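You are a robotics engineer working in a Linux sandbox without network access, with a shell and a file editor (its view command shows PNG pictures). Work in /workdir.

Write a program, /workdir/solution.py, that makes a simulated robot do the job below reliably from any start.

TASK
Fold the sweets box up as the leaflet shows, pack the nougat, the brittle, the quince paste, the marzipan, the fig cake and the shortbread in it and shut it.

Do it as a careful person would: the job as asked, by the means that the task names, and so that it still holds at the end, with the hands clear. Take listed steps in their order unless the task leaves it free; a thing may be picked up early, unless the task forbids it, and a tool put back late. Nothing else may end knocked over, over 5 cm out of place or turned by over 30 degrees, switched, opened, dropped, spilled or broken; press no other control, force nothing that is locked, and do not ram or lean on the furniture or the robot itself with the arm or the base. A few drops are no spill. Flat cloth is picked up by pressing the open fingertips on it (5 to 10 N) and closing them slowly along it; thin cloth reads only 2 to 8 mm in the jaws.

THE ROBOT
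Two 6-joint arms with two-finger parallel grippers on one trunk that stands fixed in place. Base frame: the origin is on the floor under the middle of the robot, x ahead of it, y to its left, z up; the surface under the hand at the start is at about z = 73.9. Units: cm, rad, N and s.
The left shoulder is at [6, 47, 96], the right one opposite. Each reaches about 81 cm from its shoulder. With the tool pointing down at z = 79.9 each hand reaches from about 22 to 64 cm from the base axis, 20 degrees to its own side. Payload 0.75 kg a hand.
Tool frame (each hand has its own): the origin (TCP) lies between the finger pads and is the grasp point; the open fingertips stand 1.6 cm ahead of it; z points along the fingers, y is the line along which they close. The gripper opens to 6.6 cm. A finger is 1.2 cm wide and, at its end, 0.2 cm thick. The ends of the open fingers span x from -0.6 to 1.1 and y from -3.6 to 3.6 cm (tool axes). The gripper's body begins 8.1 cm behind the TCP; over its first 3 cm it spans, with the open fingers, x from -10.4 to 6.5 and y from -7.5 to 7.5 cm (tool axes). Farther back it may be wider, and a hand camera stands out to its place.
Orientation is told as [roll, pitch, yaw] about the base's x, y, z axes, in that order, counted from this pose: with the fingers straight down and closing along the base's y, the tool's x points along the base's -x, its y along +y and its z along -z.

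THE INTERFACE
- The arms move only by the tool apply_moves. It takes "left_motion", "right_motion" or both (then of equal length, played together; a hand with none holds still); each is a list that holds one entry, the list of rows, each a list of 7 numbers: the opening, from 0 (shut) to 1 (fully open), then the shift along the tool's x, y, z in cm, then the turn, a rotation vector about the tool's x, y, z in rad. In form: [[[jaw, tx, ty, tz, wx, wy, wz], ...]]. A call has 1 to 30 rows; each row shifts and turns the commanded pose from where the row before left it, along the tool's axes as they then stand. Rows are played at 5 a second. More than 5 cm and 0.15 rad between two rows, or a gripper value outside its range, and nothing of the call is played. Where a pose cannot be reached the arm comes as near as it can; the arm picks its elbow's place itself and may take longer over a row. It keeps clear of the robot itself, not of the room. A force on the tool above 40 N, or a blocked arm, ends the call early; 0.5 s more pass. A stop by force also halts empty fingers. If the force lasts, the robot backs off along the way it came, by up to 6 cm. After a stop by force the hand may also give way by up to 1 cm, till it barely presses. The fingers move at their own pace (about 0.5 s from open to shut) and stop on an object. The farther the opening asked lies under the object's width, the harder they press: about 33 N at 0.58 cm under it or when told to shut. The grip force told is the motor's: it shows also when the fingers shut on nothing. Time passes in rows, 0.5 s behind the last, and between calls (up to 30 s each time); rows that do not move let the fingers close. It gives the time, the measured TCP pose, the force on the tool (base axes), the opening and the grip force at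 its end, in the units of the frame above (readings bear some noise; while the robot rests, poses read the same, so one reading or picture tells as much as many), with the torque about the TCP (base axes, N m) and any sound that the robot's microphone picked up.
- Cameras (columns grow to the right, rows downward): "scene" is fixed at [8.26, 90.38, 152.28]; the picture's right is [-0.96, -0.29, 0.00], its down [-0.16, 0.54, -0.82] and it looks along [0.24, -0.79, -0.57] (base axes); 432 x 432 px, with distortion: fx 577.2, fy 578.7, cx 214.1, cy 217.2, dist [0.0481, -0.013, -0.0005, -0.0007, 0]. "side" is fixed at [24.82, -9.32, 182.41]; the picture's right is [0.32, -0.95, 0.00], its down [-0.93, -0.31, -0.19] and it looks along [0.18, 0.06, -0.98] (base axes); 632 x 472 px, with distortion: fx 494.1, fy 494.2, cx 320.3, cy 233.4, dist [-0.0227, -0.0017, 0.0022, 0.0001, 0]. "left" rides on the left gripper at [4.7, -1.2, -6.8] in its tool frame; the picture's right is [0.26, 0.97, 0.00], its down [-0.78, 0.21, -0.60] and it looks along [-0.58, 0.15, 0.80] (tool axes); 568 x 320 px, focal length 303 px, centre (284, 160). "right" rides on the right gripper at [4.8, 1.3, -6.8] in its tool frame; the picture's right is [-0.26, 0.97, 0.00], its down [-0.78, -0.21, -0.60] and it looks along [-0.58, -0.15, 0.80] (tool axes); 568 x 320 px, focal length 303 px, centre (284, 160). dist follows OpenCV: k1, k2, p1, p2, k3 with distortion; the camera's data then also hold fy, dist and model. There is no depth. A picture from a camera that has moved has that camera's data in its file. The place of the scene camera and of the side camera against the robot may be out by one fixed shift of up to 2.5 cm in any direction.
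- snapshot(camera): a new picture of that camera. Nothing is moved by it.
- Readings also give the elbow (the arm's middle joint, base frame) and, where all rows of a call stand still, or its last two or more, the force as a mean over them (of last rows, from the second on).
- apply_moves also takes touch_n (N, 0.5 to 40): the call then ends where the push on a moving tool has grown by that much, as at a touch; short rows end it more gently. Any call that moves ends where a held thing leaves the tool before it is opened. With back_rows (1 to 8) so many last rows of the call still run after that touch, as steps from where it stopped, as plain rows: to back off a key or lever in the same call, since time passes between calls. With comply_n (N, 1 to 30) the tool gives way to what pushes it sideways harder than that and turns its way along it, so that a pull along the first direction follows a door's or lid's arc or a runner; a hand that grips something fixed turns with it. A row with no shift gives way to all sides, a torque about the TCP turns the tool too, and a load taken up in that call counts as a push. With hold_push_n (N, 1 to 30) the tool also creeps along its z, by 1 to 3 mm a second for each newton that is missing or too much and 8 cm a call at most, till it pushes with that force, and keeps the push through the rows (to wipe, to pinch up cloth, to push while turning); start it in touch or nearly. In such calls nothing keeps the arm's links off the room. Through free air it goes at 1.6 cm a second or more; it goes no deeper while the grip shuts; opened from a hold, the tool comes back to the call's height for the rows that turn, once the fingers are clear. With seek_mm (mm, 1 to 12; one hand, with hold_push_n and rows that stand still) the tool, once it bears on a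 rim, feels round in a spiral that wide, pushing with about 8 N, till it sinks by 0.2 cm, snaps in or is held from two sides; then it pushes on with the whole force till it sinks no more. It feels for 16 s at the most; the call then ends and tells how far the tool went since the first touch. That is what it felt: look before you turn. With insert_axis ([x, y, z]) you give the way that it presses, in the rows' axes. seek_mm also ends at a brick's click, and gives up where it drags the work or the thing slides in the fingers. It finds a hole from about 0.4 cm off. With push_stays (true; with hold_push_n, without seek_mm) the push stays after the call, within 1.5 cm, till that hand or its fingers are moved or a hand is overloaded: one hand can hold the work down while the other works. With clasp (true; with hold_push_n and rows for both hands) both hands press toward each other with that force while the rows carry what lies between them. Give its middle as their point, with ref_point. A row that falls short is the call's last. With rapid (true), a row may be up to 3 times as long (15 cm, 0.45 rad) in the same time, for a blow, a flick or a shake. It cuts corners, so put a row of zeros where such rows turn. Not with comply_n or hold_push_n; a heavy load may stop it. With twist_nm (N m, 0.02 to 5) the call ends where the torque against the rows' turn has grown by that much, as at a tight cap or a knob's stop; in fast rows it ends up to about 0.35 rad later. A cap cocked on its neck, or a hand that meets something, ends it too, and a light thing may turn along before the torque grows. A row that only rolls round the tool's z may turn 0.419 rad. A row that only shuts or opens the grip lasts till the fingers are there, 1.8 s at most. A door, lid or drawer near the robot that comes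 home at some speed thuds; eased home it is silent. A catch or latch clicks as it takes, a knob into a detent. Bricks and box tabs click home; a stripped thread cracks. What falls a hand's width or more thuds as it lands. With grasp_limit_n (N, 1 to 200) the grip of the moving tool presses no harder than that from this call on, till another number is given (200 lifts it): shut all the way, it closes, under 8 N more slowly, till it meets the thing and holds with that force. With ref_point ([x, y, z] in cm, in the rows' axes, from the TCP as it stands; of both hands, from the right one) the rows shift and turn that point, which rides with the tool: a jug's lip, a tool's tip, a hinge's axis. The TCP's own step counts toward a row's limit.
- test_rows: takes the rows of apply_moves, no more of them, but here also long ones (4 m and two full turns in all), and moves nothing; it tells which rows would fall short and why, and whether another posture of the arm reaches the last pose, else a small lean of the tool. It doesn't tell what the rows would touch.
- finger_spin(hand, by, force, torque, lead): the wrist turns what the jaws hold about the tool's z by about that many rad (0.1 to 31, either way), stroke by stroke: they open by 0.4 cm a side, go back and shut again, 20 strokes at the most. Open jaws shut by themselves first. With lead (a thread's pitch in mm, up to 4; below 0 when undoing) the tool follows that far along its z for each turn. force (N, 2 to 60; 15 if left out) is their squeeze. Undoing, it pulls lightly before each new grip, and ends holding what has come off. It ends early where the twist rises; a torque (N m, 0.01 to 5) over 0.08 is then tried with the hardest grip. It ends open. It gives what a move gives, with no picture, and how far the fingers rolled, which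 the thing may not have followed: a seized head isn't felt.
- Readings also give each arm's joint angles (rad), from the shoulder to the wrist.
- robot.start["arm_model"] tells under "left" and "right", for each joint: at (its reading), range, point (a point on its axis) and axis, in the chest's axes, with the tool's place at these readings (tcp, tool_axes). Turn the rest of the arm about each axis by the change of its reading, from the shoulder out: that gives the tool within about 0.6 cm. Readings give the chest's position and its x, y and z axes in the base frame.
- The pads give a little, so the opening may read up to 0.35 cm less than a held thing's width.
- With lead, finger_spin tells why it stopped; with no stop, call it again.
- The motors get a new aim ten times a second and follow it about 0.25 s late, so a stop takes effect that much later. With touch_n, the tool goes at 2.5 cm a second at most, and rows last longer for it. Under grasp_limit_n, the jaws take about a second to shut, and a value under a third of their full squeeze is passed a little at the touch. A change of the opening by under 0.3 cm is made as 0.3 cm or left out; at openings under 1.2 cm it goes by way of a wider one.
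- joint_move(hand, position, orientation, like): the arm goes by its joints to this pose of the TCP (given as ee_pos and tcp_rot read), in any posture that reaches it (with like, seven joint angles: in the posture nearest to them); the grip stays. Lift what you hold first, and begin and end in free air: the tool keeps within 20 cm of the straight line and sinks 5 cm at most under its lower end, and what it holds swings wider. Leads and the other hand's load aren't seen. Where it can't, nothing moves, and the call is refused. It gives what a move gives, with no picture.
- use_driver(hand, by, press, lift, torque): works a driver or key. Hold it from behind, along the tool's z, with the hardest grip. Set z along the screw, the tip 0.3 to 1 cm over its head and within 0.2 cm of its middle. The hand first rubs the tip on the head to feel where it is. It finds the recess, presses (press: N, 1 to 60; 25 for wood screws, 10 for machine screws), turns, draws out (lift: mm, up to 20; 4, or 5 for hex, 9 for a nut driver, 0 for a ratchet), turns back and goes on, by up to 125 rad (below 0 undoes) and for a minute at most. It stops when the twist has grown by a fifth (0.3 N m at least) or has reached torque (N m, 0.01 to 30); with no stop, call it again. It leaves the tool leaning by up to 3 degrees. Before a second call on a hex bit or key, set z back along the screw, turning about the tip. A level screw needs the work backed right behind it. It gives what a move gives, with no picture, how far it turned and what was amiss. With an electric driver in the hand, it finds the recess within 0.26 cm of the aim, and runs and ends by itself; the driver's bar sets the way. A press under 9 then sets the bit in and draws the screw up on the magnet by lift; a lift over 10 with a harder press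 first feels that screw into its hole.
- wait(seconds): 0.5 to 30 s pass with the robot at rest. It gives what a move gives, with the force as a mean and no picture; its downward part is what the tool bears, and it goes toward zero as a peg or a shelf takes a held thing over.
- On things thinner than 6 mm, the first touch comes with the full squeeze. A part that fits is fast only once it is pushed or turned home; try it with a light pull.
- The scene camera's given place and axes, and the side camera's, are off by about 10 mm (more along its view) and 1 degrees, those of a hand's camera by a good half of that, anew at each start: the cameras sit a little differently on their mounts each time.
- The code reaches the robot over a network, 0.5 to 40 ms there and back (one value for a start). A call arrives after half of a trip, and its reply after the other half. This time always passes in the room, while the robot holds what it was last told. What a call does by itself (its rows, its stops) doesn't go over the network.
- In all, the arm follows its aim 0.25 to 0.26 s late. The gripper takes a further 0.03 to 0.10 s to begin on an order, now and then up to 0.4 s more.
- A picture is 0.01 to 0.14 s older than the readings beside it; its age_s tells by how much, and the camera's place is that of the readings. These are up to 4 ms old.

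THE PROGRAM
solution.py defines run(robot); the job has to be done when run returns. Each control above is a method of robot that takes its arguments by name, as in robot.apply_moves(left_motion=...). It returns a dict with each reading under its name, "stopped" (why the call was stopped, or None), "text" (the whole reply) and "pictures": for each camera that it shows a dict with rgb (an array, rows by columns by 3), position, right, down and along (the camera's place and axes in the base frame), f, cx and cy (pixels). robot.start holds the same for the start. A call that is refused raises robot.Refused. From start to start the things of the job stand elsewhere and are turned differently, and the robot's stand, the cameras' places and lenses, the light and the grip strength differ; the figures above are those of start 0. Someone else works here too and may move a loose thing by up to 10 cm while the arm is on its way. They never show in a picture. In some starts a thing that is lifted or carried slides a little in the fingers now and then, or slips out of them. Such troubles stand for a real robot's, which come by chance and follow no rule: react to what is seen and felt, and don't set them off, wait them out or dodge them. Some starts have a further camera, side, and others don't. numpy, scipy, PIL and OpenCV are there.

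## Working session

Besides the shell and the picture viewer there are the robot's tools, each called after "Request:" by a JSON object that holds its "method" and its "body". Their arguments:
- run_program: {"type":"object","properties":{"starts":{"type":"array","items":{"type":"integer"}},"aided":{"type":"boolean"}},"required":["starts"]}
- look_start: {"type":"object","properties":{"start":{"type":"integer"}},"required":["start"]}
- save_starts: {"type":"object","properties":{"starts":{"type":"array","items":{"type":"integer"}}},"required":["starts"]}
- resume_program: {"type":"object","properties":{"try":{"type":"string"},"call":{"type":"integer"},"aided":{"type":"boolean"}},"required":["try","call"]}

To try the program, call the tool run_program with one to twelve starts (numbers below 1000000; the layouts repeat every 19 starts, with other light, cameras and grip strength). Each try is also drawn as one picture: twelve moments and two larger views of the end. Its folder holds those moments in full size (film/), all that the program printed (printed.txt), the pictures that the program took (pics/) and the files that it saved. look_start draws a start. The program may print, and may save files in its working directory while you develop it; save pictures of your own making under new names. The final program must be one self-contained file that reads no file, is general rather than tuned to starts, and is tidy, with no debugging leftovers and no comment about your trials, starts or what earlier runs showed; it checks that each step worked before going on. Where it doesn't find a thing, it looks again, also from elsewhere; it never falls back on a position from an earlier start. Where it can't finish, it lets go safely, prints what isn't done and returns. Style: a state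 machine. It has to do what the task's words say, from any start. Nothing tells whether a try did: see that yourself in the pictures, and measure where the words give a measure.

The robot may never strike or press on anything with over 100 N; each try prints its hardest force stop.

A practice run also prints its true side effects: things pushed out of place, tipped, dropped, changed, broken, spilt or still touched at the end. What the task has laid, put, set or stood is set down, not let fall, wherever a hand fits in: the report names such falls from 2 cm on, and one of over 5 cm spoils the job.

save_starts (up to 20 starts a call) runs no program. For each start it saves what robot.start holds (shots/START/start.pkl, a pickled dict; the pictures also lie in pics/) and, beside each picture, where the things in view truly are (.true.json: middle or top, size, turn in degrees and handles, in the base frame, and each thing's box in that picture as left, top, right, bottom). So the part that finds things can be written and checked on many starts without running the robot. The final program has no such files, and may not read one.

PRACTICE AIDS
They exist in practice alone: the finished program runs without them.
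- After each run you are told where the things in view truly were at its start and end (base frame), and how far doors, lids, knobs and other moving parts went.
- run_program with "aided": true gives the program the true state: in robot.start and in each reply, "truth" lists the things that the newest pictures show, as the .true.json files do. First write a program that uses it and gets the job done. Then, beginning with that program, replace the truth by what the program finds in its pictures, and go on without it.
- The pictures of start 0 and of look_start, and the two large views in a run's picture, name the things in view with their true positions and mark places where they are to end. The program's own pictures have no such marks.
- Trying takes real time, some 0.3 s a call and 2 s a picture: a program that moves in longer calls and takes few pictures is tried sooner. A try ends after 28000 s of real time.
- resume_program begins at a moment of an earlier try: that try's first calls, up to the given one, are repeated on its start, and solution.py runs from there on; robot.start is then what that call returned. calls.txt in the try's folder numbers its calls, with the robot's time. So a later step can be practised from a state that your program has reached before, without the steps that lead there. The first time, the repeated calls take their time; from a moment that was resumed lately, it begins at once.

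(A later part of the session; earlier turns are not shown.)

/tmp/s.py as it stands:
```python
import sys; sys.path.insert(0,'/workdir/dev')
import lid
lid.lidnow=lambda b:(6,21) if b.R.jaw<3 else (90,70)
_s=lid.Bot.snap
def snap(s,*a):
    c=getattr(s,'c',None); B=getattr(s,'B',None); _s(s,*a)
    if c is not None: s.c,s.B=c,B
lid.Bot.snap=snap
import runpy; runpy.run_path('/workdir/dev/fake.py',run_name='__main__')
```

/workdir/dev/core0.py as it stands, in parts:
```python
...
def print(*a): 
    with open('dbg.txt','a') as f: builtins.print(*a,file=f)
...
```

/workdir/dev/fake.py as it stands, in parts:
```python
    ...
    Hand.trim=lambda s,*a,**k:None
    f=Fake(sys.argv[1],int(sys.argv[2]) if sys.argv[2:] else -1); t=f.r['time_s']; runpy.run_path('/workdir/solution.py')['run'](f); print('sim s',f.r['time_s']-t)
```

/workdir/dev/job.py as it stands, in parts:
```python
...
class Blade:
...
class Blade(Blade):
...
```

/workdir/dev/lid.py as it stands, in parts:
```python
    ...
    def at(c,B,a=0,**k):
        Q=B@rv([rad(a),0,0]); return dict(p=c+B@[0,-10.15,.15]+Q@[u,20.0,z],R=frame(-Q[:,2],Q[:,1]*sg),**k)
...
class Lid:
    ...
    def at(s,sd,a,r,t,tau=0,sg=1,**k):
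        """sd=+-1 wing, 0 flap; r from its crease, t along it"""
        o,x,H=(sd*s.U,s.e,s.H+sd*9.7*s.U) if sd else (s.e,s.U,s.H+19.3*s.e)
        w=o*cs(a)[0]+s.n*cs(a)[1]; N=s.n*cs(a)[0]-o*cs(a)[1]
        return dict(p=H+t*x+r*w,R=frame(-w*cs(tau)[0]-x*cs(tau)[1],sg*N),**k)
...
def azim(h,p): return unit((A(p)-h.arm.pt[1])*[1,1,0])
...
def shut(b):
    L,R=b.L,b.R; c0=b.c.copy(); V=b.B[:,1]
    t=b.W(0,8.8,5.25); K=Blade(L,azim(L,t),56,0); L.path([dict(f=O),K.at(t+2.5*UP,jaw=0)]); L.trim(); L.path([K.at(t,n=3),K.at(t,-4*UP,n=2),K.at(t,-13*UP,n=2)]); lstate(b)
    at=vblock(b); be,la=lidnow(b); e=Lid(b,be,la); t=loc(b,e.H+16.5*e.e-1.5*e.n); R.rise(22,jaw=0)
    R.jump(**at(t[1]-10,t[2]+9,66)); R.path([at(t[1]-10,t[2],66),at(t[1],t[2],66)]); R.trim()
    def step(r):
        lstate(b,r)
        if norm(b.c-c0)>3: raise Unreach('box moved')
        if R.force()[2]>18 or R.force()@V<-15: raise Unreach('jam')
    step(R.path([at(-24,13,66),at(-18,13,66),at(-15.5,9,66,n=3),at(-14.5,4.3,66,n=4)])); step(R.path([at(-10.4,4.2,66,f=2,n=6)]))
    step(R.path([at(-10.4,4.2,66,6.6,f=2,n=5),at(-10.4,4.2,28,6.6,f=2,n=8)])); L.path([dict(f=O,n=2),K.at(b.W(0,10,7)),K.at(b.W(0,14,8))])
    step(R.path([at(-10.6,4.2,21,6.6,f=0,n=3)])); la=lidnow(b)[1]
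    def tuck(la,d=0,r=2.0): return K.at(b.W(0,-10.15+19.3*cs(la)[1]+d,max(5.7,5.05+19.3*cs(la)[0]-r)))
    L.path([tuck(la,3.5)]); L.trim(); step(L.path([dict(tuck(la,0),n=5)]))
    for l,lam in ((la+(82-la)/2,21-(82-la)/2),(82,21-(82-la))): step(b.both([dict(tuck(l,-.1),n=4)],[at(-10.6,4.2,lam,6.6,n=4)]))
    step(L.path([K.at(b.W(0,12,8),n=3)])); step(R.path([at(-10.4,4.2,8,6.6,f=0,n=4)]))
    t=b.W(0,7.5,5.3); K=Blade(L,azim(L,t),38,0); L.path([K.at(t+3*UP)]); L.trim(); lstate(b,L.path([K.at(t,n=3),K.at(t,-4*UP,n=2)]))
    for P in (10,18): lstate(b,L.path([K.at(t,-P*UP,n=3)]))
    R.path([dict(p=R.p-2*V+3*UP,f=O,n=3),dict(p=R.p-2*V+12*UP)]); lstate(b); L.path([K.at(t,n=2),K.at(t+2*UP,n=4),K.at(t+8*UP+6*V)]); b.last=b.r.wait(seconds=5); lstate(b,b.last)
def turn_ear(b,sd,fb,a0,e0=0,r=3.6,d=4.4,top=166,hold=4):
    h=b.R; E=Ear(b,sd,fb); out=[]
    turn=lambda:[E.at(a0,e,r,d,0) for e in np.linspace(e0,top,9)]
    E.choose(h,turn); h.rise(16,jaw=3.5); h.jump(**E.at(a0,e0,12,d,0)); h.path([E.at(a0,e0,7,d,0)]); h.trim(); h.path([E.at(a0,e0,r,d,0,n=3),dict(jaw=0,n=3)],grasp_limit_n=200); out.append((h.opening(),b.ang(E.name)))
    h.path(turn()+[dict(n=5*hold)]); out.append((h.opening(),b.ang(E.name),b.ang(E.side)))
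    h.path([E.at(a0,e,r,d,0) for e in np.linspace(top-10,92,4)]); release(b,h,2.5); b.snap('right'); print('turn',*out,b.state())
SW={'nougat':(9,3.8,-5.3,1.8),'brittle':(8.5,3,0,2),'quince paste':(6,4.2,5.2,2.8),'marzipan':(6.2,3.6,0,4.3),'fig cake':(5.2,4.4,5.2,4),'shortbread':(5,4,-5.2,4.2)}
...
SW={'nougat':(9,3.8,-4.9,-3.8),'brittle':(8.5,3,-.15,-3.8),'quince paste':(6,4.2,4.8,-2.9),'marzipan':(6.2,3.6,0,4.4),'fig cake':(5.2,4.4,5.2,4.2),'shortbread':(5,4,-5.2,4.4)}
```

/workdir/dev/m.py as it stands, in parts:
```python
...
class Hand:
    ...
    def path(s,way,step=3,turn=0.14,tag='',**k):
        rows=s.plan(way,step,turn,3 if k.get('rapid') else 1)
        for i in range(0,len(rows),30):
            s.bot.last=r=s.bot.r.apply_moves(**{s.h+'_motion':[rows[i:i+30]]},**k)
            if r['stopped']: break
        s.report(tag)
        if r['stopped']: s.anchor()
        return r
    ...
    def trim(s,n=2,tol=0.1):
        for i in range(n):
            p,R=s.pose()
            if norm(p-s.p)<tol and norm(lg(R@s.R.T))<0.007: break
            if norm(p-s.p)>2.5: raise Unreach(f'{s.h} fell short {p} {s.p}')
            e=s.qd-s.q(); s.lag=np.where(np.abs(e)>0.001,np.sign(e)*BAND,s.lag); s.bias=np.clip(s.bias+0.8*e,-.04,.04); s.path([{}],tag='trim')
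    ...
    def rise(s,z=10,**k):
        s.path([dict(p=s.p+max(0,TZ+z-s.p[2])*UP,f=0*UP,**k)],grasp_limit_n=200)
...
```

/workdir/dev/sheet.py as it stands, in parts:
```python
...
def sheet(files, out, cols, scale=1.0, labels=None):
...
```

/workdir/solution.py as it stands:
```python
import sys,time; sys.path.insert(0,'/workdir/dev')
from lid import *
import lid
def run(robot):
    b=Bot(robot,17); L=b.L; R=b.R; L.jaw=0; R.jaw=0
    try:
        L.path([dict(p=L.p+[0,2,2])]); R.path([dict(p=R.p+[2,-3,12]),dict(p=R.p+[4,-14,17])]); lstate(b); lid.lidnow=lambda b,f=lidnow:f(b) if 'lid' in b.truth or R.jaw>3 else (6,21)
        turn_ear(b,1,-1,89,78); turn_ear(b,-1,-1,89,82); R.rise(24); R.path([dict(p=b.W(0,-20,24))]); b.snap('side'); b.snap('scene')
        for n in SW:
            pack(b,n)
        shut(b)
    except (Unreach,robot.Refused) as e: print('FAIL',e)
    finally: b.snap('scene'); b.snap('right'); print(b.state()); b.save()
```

```bash
cd /workdir
python3 - <<'EOF'
s=open('/workdir/solution.py').read()
s=s.replace("        turn_ear(b,1,-1,89,78);","        t=b.W(0,8.8,5.25); K=Blade(L,azim(L,t),56,0); L.path([dict(f=O),K.at(t+2.5*UP,jaw=0)]); L.trim(); L.path([K.at(t,n=3),K.at(t,-4*UP,n=2),K.at(t,-13*UP,n=2)])\n        turn_ear(b,1,-1,89,78);").replace("R.rise(24);","L.path([dict(f=O,n=2),dict(p=L.p+4*UP)]); R.rise(24);")
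open('/workdir/solution.py','w').write(s)
EOF
python3 /tmp/s.py 088_start17 10 2>&1 | cut -c1-60 | tail -2; grep -n -A14 "jump" runs/089_start17/dbg.txt | sed -n '/ l jump/,$p' | cut -c1-190 | head -24
```

```text
[33.4, -15.1, 74.2] -162.0 1 wt=89 fw=89 iw=90 rs=90 ls=89 r
sim s 189.00000000000068
38:870.8 l jump [28.2 11.3 81.6] e [-0.2  0.5 -0.9] [ 1.4  0.1 -0.3] F [ 0. -0. -4.] 0 j 6.05 0.1
39-871.7 l  [28.2 11.2 77. ] e [-0.2  0.4 -0.7] [1.1 0.6 0.4] F [ 0. -0.  2.] 0 j 6.05 0.1
40-872.5 l trim [28.3 11.  77.3] e [-0.1  0.2 -0.4] [ 0.3  0.1 -0.4] F [ 1. -5. -2.] 0 j 6.05 0.0
41-873.3 l trim [28.3 10.9 77.7] e [-0.1  0.1 -0.1] [0.1 0.1 0.5] F [ 0. -0. -5.] -1 j 6.05 0.0
42-874.4 l  [28.4 10.9 74.7] e [-0.   0.1  0.2] [-0.2 -0.2  0.1] F [-0.  0.  2.] -1 j 6.05 0.0
43-881.0 l  [28.3 11.  74.5] e [-0.1  0.2 -0. ] [ 0.1 -0.3 -0.2] F [-0.  1.  5.] 0 j 4.78 5.6
44-882.7 l  [28.1 11.  77.8] e [-0.3  0.2 -0.2] [ 0.5  0.5 -0.3] F [-1.  0. -6.] 0 j 4.77 4.5
45-     snap 12 left  [37.1, 0.8, 76.0] -175.0 8 wt=89 fw=90 iw=92 rs=89 ls=89 rbe=76? lbe=61? bw=5? llw=93? l=21? rlw=93 lf=81 rfe=90
46-885.8 l  [31.4 14.8 81.7] e [-0.6 23.3  4.1] [-1.1  3.1 34.4] F [ 0. -1.  1.] 2 j 6.1 0.1 stopped in row 13 (left hand): the arm was blocked (hand on something outside); the commanded pos
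47-     snap 13 left  [33.9, 5.7, 75.9] 177.0 7 wt=86 fw=89 iw=93 rs=89 ls=89 rbe=76 lbe=62 bw=-2 llw=93? l=21? rlw=93? lf=81? rfe=90?
48-888.4 l  [33.6 -8.3 75.8] e [1.5 0.2 1.2] [-0.7 -0.7  2.5] F [-2.  8.  8.] -1 j 3.3 4.1
49-890.1 l  [32.  -8.4 82.3] e [-0.1  0.2 -0.3] [ 0.4 -0.2 -0. ] F [ 1. -1. -2.] -1 j 4.08 0.1
50-     snap 14 left  [33.3, -18.3, 74.2] 169.0 1 wt=85 fw=89 iw=94 rs=89 ls=89 rbe=76 lbe=62 bw=-4 llw=93? l=21? rlw=93? lf=81? rfe=90?
51-891.1 l  [32.  -8.4 82.4] e [-0.1  0.2 -0.5] [ 0.5 -0.1 -0. ] F [ 1. -1. -4.] -1 j 5.18 0.0
52:893.5 l jump [29.3 21.2 82.8] e [-0.  -0.1  0.2] [-0.  -0.3 -0.1] F [ 3. -3. -2.] 0 j 5.18 0.0
53-894.5 l  [29.3 21.3 78. ] e [0.  0.  0.2] [-0.2 -0.1  0.6] F [ 0. -1.  2.] -1 j 5.18 0.1
54-895.3 l trim [29.1 21.3 77.7] e [-0.2 -0.  -0. ] [ 0.1  0.4 -0.8] F [-2.  1.  3.] 0 j 5.18 0.1
55-896.1 l trim [29.4 21.3 77.8] e [0.1 0.  0. ] [-0.1 -0.2  0.5] F [-1.  1.  1.] -1 j 5.18 0.0
56-897.4 l  [29.4 21.3 74.7] e [ 0.1 -0.   0.1] [0.2 0.4 0.2] F [-1.  2.  2.] 0 j 5.18 0.1
57-899.2 l  [29.5 21.3 74.6] e [ 0.2 -0.   0. ] [-0.  -0.3  0.2] F [0. 0. 1.] 0 j 2.96 3.8
58-901.5 l  [29.4 21.3 78.1] e [0.1 0.  0. ] [ 0.1 -0.3  0.1] F [ 1. -0. -3.] 0 j 2.9 3.8
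59-     snap 15 left  [33.3, -18.3, 74.2] 169.0 1 wt=85 fw=89? iw=94 rs=89 ls=89 rbe=76 lbe=62 bw=-4 llw=93 l=21? rlw=93? lf=81? rfe=90?
60-     snap 16 scene  [33.3, -18.3, 74.2] 169.0 1 wt=85 fw=89? iw=94 rs=89 ls=89 rbe=76 lbe=62 bw=-4 llw=93 l=21? rlw=93? lf=81? rfe=90?
61-     snap 17 right  [33.3, -18.3, 74.2] 169.0 1 wt=85 fw=89 iw=94 rs=89 ls=89 rbe=76 lbe=62 bw=-4 llw=93 l=21? rlw=93? lf=81? rfe=90?
```

Request:
{"method": "resume_program", "body": {"try": "083_start17", "call": 763, "aided": true}}

```text
start 17: the program ran to its end; ended at 1047 s after 196 calls; force stops 0; side effects: none; picture: runs/090_start17/film.png
truly, at the start (base frame, cm): sweets box middle [41.2, -15.1, 74.0], turned -179.0 degrees; nougat middle [28.4, 10.8, 74.8], turned 5.0 degrees; sweets box inside top [41.2, -15.3, 74.2], turned -179.0 degrees; brittle middle [29.3, 21.3, 74.8], turned -24.0 degrees; quince paste middle [39.0, 9.9, 74.8], turned -4.0 degrees; marzipan middle [40.4, 23.0, 74.8], turned -30.0 degrees; fig cake middle [56.7, 9.2, 74.8], turned 20.0 degrees; shortbread middle [48.5, 11.5, 74.8], turned 36.0 degrees; sweets box inner wall middle [40.9, 3.0, 74.0], turned to 0.0 degrees (shut 90.0, open 0.0); sweets box right side middle [28.6, -15.4, 74.0], turned to 0.0 degrees (shut 90.0, open 0.0); sweets box wall top middle [40.9, 0.3, 74.0], turned to -0.0 degrees (shut 90.0, open 0.0); sweets box right front ear middle [28.4, -2.6, 74.0], turned to -0.0 degrees (shut 90.0, open 0.0); sweets box front wall middle [41.0, -2.5, 74.0], turned to -0.0 degrees (shut 90.0, open 0.0); sweets box right back ear middle [28.8, -27.9, 74.0], turned to 0.0 degrees (shut 90.0, open 0.0); sweets box back wall middle [41.4, -27.8, 74.0], turned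 to -0.0 degrees (shut 90.0, open 0.0); sweets box left side middle [53.8, -14.9, 74.0], turned to 0.0 degrees (shut 90.0, open 0.0)
truly, at the end (base frame, cm): sweets box middle [33.0, -14.5, 74.0], turned -162.0 degrees; nougat middle [29.3, -19.4, 75.1], turned -72.0 degrees; sweets box inside top [33.1, -14.6, 74.2], turned -162.0 degrees; brittle middle [34.2, -19.0, 75.1], turned -72.0 degrees; quince paste middle [38.1, -15.7, 75.1], turned -72.0 degrees; marzipan middle [31.3, -10.4, 75.1], turned -71.0 degrees; fig cake middle [36.3, -8.2, 75.1], turned 19.0 degrees; shortbread middle [26.7, -12.1, 75.1], turned -71.0 degrees; sweets box wall top middle [29.9, -5.1, 79.0], turned to 89.0 degrees (shut 90.0, open 0.0); sweets box lid flap middle [30.2, -5.9, 77.8], turned to 89.0 degrees (shut 90.0, open 0.0); sweets box front wall middle [29.8, -4.8, 76.5], turned to 89.4 degrees (shut 90.0, open 0.0); sweets box back wall middle [36.3, -24.2, 76.5], turned to 87.3 degrees (shut 90.0, open 0.0); sweets box lid middle [33.2, -15.2, 79.4], turned to 90.1 degrees (shut 90.0, open 0.0); sweets box right back ear middle [29.1, -26.1, 76.5], turned to 90.7 degrees (shut 90.0, open 0.0); sweets box left lid wing middle [42.2, -11.7, 77.5], turned to 93.2 degrees (shut 90.0, open 0.0); sweets box right lid wing middle [24.0, -17.8, 77.5], turned to 92.9 degrees (shut 90.0, open 0.0)
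truly, parts that move: sweets box inner wall turns from 90 (shut) to 0 (open) degrees: 0 at the start, 0 to 90.1 on the way, 90.1 at the end; sweets box right side turns from 90 (shut) to 0 (open) degrees: 0 at the start, 0 to 89.8 on the way, 89.8 at the end; sweets box wall top turns from 90 (shut) to 0 (open) degrees: -0 at the start, -0 to 89.2 on the way, 89 at the end; sweets box right front ear turns from 90 (shut) to 0 (open) degrees: -0 at the start, -0 to -0 on the way, -0 at the end; sweets box front wall turns from 90 (shut) to 0 (open) degrees: -0 at the start, -0 to 89.7 on the way, 89.4 at the end; sweets box right back ear turns from 90 (shut) to 0 (open) degrees: 0 at the start, 0 to 164.1 on the way, 90.7 at the end; sweets box back wall turns from 90 (shut) to 0 (open) degrees: -0 at the start, -0 to 90.7 on the way, 87.3 at the end; sweets box left side turns from 90 (shut) to 0 (open) degrees: 0 at the start, 0 to 89.5 on the way, 89.5 at the end
  1.2] 0 [ 33.3 -15.2]
brittle 39 20 0 2.94 3.3 1 2.9 19 [-5.  9.  4.] [-0.2 -4.7  1.2] 0 [ 33.3 -15.2]
quince paste 39 40 0 3.66 3.7 1 3.66 2 [-3.  6.  1.] [ 4.5 -2.7  1.2] 0 [ 33.3 -15.2]
marzipan 12 10 0 3.47 4.8 0 3.47 2 [-4.  9.  7.] [-0.   4.5  1.2] 0 [ 33.3 -15.2]
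fig cake 15 15 0 4.54 3.7 1 4.54 0 [-2.  6.  4.] [5.1 4.9 1.2] 90 [ 33.3 -15.2]
shortbread 12 10 0 3.94 5.1 1 3.94 2 [-2.  4.  3.] [-5.3  4.2  1.2] 0 [ 33.3 -15.2]
l [-0.1  8.7  5.1] [ 0.  2. 19.] r [ -0.  -19.8  23.9] [ 0. -0. -0.] [ 33.3 -15.2] 18 be=6 la=22 rlw=93? llw=93 lf=81 wt=89 rbe=93? lbe=92? 
l [-0.   8.7  5.1] [-0.  0. 17.] r [  0.4 -10.3   5. ] [ 4. -4.  2.] [ 33.3 -15.2] 18 be=91 la=34 rlw=93? llw=93 lf=81? wt=89 rbe=93 lbe=92 []
l [-0.1  8.5  5.1] [ 1.  0. 17.] r [ 0.1 -7.6  6.1] [ 0. -1. -1.] [ 33.3 -15.1] 18 be=90 la=66 rlw=93? llw=93? lf=81 wt=89 rbe=93 lbe=92 []
l [-0.3 13.3  7. ] [ 2. -4. -5.] r [ 0.2 -7.9  6. ] [ 1.  0. -1.] [ 33.1 -14.7] 18 be=90 la=69 rlw=93? llw=93? lf=81 wt=89 rbe=93 lbe=92 []
l [ 0.   8.  10.3] [-3.  6.  2.] r [ 0.3 -7.9  6. ] [ 1. -2.  1.] [ 33.1 -14.7] 18 be=90 la=69 rlw=93? llw=93? lf=99 wt=89 rbe=93 lbe=92 []
l [-0.2  8.4  8.3] [ 0. -0.  2.] r [ 0.2 -7.8  5.7] [-3. -3.  2.] [ 33.1 -14.7] 18 be=89 la=77 rlw=93? llw=93? lf=99 wt=89 rbe=93 lbe=92 []
l [-0.2  8.7  6.1] [0. 0. 2.] r [ 0.2 -7.8  5.1] [-3. -1.  3.] [ 33.1 -14.7] 18 be=89 la=87 rlw=93? llw=93? lf=92 wt=89 rbe=93 lbe=92 []
l [-0.3 12.   8. ] [ 1. -5. -3.] r [ 0.2 -7.8  5.1] [-3. -2.  3.] [ 33.1 -14.7] 18 be=89 la=87 rlw=93? llw=93? lf=92 wt=89 rbe=93 lbe=92 []
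l [-0.2 12.   8.1] [ 2. -5. -4.] r [ 0.2 -7.7  5.1] [-3. -3.  3.] [ 33.1 -14.7] 18 be=89 la=87 rlw=93? llw=93? lf=92 wt=89 rbe=93 lbe=92 []
l [-0.2  7.7  4.7] [ 1. -1.  3.] r [ 0.1 -7.5  5. ] [-2. -1.  0.] [ 33.1 -14.7] 18 be=90 la=91 rlw=93? llw=93 lf=90 wt=89 rbe=93 lbe=93 []
l [-0.3  7.7  4.6] [ 3. -5.  9.] r [ 0.1 -7.5  5. ] [-2. -2.  1.] [ 33.1 -14.7] 18 be=90 la=91 rlw=93? llw=93 lf=90? wt=89 rbe=93 lbe=93 []
l [-0.3  7.7  4.6] [ 3. -8. 16.] r [ 0.1 -7.8  5. ] [-2. -2.  1.] [ 33.  -14.5] 18 be=90 la=91 rlw=93? llw=93 lf=90? wt=89 rbe=95 lbe=93 []
l [-0.3  7.8  4.6] [ 3. -8. 17.] r [-0.1 -9.7 16.9] [ 1.  0. -4.] [ 33.  -14.5] 18 be=90 la=91 rlw=93 llw=93 lf=90? wt=89 rbe=95? lbe=93? 
l [-0.3 13.1 13.4] [ 1. -4. -3.] r [ 0.1 -9.7 17.1] [ 1.  1. -3.] [ 33.  -14.5] 18 be=88 la=90 rlw=93? llw=93 lf=89 wt=89 rbe=91 lbe=91 []
[33.0, -14.5, 74.0] -162.0 0 wt=89 fw=89 iw=90 rs=90? ls=90? rbe=91 lbe=91 bw=87 llw=93 rlw=93 lf=89 l=90
```

```bash
cd /workdir
cp dev/lid.py dev/lid_090.py; head -5 runs/090_start17/printed.txt | cut -c1-150; python3 - <<'EOF'
import json,glob
for st in (0,5,17,9):
    T={}
    for f in glob.glob(f'/workdir/shots/{st}/pics/*.true.json'):
        d=json.load(open(f)); d=d if isinstance(d,list) else d.get('things',d.get('truth'))
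        for t in d: T[t['name']]=t
    print(st,[(n,t.get('size')) for n,t in T.items() if 'sweets' not in n or n in('sweets box','sweets box inside','sweets box leaflet')])
EOF
grep -i -h "heard\|click" runs/090_start17/dbg.txt | cut -c1-200
```

```text
l [-0.7 11.5  9.6] [ 2. -4. -4.] r [ 5.7 -4.1 28.2] [ 3.  1. -2.] [ 33.4 -15.2] 18 be=21 la=9 wt=89 rbe=82 lbe=78 
turn (0.19, 78.4) (0.19, 164.9, 89.2) [33.4, -15.2, 74.0] -162.0 0 wt=89 fw=89 iw=90 rs=89 ls=89 rbe=82? lbe=92 bw=6 llw=93
turn (0.19, 81.7) (0.19, 164.1, 89.1) [33.3, -15.2, 74.1] -162.0 0 wt=89 fw=89 iw=90 rs=90 ls=89 rbe=93 lbe=92? bw=6 llw=93? rlw=93
nougat 39 20 0 3.7 3.9 0 3.7 18 [-2.  8.  3.] [-5.1 -3.5  1.2] 0 [ 33.3 -15.2]
brittle 39 20 0 2.94 3.3 1 2.9 19 [-5.  9.  4.] [-0.2 -4.7  1.2] 0 [ 33.3 -15.2]
0 [('sweets box', [20.3, 20.3, 0.3]), ('nougat', [9.0, 3.8, 1.8]), ('sweets box inside', [17.6, 16.6]), ('brittle', [8.5, 3.0, 1.8]), ('quince paste', [6.0, 4.2, 1.9]), ('marzipan', [6.2, 3.6, 1.9]), ('fig cake', [5.2, 4.4, 1.9]), ('shortbread', [5.0, 4.0, 1.9])]
5 [('sweets box', [20.3, 20.3, 0.3]), ('nougat', [9.0, 3.8, 1.8]), ('sweets box inside', [17.6, 16.6]), ('brittle', [8.5, 3.0, 1.8]), ('quince paste', [6.0, 4.2, 1.9]), ('marzipan', [6.2, 3.6, 1.9]), ('fig cake', [5.2, 4.4, 1.9]), ('shortbread', [5.0, 4.0, 1.9])]
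17 [('sweets box', [20.3, 20.3, 0.3]), ('nougat', [9.0, 3.8, 1.8]), ('sweets box inside', [17.6, 16.6]), ('brittle', [8.5, 3.0, 1.8]), ('quince paste', [6.0, 4.2, 1.9]), ('marzipan', [6.2, 3.6, 1.9]), ('fig cake', [5.2, 4.4, 1.9]), ('shortbread', [5.0, 4.0, 1.9])]
9 [('sweets box', [20.3, 20.3, 0.3]), ('nougat', [9.0, 3.8, 1.8]), ('sweets box inside', [17.6, 16.6]), ('brittle', [8.5, 3.0, 1.8]), ('quince paste', [6.0, 4.2, 1.9]), ('marzipan', [6.2, 3.6, 1.9]), ('fig cake', [5.2, 4.4, 1.9]), ('shortbread', [5.0, 4.0, 1.9])]
```

View /workdir/runs/090_start17/film.png

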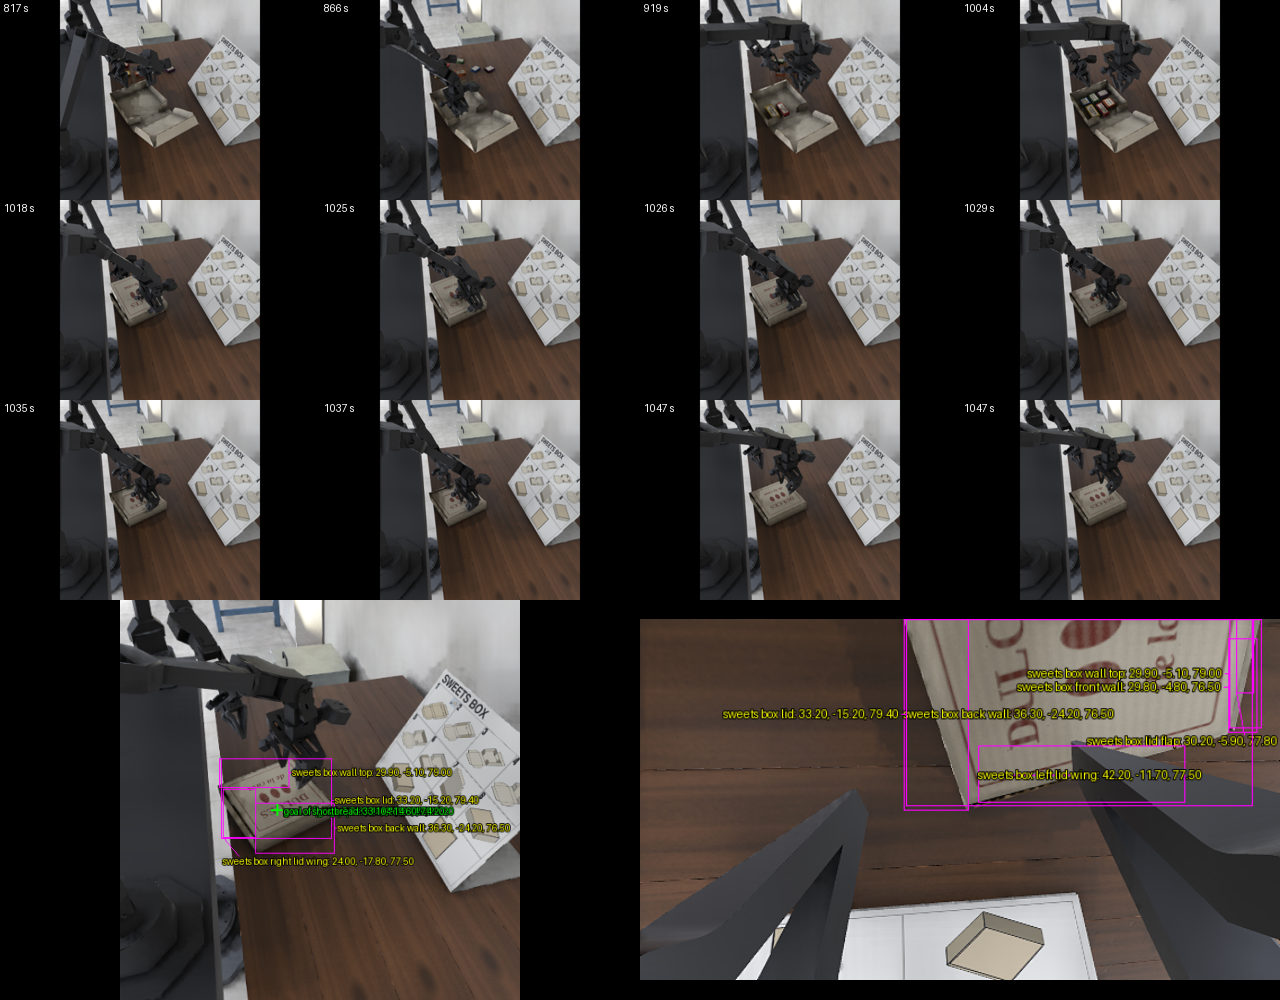

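```bash
cd /workdir; cat dev/sheet.py; python3 - <<'EOF'
import sys,pickle,cv2,numpy as np; sys.path.insert(0,'dev')
from sheet import sheet
ims=[];labs=[]
for st in range(19):
    S=pickle.load(open(f'shots/{st}/start.pkl','rb')); p=S['pictures']['scene']
    ims.append(cv2.resize(p['rgb'][:,:,::-1],(360,int(360*p['rgb'].shape[0]/p['rgb'].shape[1])),interpolation=cv2.INTER_AREA)); labs.append(str(st))
    print(st,p['rgb'].shape[:2],np.round(p['position']),round(p['f']),'side' in S['pictures'] and np.round(S['pictures']['side']['position']),S['pictures']['right']['rgb'].shape[:2],round(S['pictures']['right']['f']),'dist' in S['pictures']['right'])
sheet(ims,'view/a.png',5,1,labs); print(p.keys(),S.keys())
EOF
```

```text
import cv2, numpy as np, glob, os, sys
def sheet(files, out, cols, scale=1.0, labels=None):
    ims=[]
    for i,f in enumerate(files):
        im=cv2.imread(f) if isinstance(f,str) else f
        if im is None: continue
        im=cv2.resize(im,None,fx=scale,fy=scale,interpolation=cv2.INTER_AREA if scale<1 else cv2.INTER_CUBIC)
        lab=labels[i] if labels else (f if isinstance(f,str) else str(i))
        cv2.putText(im,str(lab)[-40:],(3,14),0,0.45,(0,255,255),1)
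        ims.append(im)
    H=max(i.shape[0] for i in ims); W=max(i.shape[1] for i in ims)
    rows=(len(ims)+cols-1)//cols
    S=np.zeros((rows*H,cols*W,3),np.uint8)
    for k,im in enumerate(ims):
        S[k//cols*H:k//cols*H+im.shape[0],k%cols*W:k%cols*W+im.shape[1]]=im
    cv2.imwrite(out,S)
if __name__=='__main__':
    sheet(sys.argv[4:],sys.argv[1],int(sys.argv[2]),float(sys.argv[3]))
0 (432, 432) [  8.  90. 152.] 577 [ 25.  -9. 182.] (320, 568) 303 False
1 (432, 432) [  -8. -142.  181.] 577 [  6. -32. 211.] (320, 568) 303 False
2 (432, 432) [-61. -98. 196.] 577 [ 16. -18. 180.] (320, 568) 303 False
3 (432, 432) [-27. -96. 156.] 577 [ -7. -37. 203.] (320, 568) 303 False
4 (432, 432) [ 11. -84. 145.] 435 [ -7. -39. 203.] (320, 568) 303 False
5 (432, 432) [ 44. -88. 149.] 374 [ 11. -19. 210.] (320, 568) 303 False
6 (432, 432) [ -4.  49. 138.] 547 [ 10. -11. 210.] (320, 568) 303 False
7 (432, 432) [ 28. -80. 157.] 362 [ -9. -37. 208.] (320, 568) 303 False
8 (432, 432) [ 20. -88. 136.] 454 [ 61. -22. 174.] (320, 568) 303 False
9 (432, 432) [ 21. -74. 152.] 418 [  1. -14. 207.] (320, 568) 303 False
10 (432, 432) [ -22. -104.  224.] 577 [ 35. -27. 183.] (320, 568) 303 False
11 (432, 432) [  6. -71. 157.] 360 [ 58. -39. 175.] (320, 568) 303 False
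12 (432, 432) [ 18. -81. 152.] 345 [ -5. -49. 205.] (320, 568) 303 False
13 (432, 432) [-20.  30. 143.] 492 [ -4.  -4. 208.] (320, 568) 303 False
14 (432, 432) [ 34. -84. 147.] 381 [ 25. -12. 179.] (320, 568) 303 False
15 (432, 432) [ 39.  65. 141.] 386 [  1.   7. 210.] (320, 568) 303 False
16 (432, 432) [ 34. -78. 152.] 372 [ 21. -15. 176.] (320, 568) 303 False
17 (432, 432) [ 27. -83. 143.] 408 [ 19.  -5. 176.] (320, 568) 303 False
18 (432, 432) [-26.  21. 131.] 362 [ 24. -54. 203.] (320, 568) 303 False
dict_keys(['position', 'right', 'down', 'along', 'f', 'cx', 'cy', 'fy', 'dist', 'model', 'age_s', 'rgb']) dict_keys(['stopped', 'text', 'time_s', 'left_ee_pos', 'left_tcp_rot', 'left_force', 'left_torque', 'left_opening', 'left_finger_force', 'left_joint angles', 'left_elbow', 'right_ee_pos', 'right_tcp_rot', 'right_force', 'right_torque', 'right_opening', 'right_finger_force', 'right_joint angles', 'right_elbow', 'chest position', 'chest axes', 'pictures', 'arm_model'])
```

View /workdir/view/a.png

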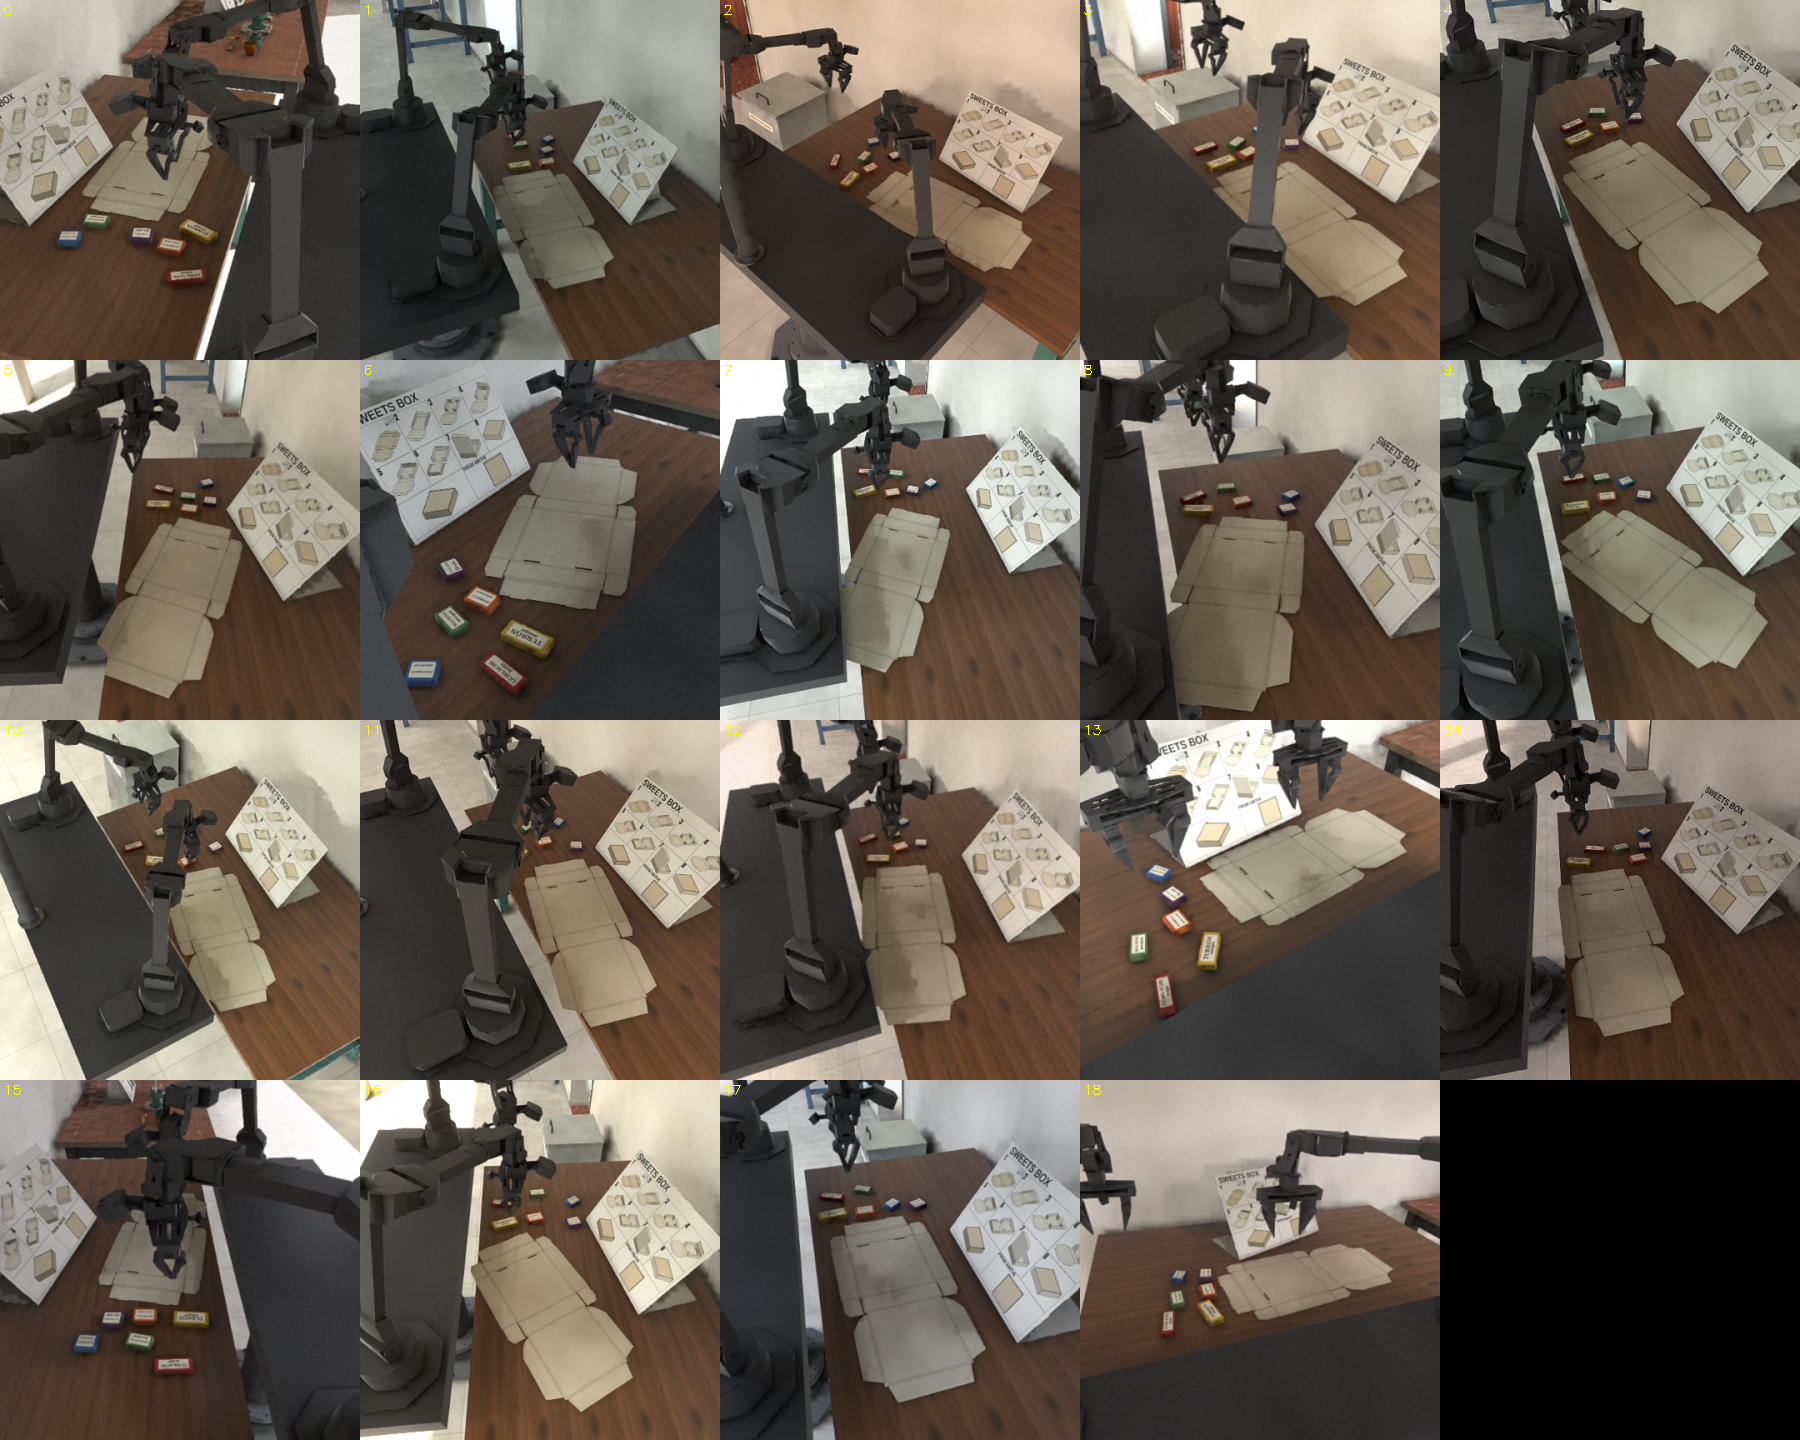

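```bash
cd /workdir; python3 - <<'EOF'
import sys,pickle,cv2,numpy as np,glob; sys.path.insert(0,'dev')
from sheet import sheet
ims=[];labs=[]
for run,cam,ks in (('005_start17','right',(5,)),('066_start17','right',(3,16,40)),('070_start17','left',(2,)),('079_start17','right',(6,)),('090_start17','left',(3,9,14))):
    L=[(i,s) for i,s in enumerate(pickle.load(open(f'runs/{run}/log.pkl','rb'))['snaps']) if s['cam']==cam]
    for k in ks:
        i,s=L[min(k,len(L)-1)]; ims.append(s['pic']['rgb'][:,:,::-1]); labs.append(f'{run} {i}')
sheet(ims,'view/a.png',3,1.1,labs)
for f in sorted(glob.glob('runs/0[5-9]*/log.pkl')):
    L=pickle.load(open(f,'rb'))['snaps']; print(f[5:8],sum(s['cam'] in('left','right') for s in L),end='; ')
s=pickle.load(open('runs/090_start17/log.pkl','rb'))['snaps'][-2]
for n in ('lid','lid flap','wall top'): print(s['truth'][n])
EOF
```

```text
050 22; 051 7; 053 6; 054 20; 055 30; 056 8; 057 17; 058 6; 059 40; 060 18; 061 11; 062 4; 063 2; 064 20; 065 16; 066 69; 067 16; 068 22; 069 18; 070 12; 071 20; 072 27; 073 27; 074 1; 075 1; 076 1; 077 1; 078 5; 079 9; 080 12; 081 3; 082 1; 083 13; 084 1; 085 1; 086 1; 087 1; 088 9; 089 13; 090 27; {'name': 'sweets box lid', 'centre': [33.2, -15.2, 79.4], 'moves': 'turns', 'axis': [-0.95, -0.32, 0.0], 'pivot': [36.3, -24.3, 78.9], 'now': 90.1, 'shut_open': [90.0, 0.0]}
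{'name': 'sweets box lid flap', 'centre': [30.2, -5.9, 77.8], 'handles': [[30.1, -5.8, 76.5]], 'moves': 'turns', 'axis': [-0.95, -0.32, 0.0], 'pivot': [30.2, -6.0, 79.8], 'now': 89.0, 'shut_open': [90.0, 0.0]}
{'name': 'sweets box wall top', 'centre': [29.9, -5.1, 79.0], 'moves': 'turns', 'axis': [0.95, 0.32, 0.0], 'pivot': [29.8, -4.8, 78.9], 'now': 89.0, 'shut_open': [90.0, 0.0]}
```

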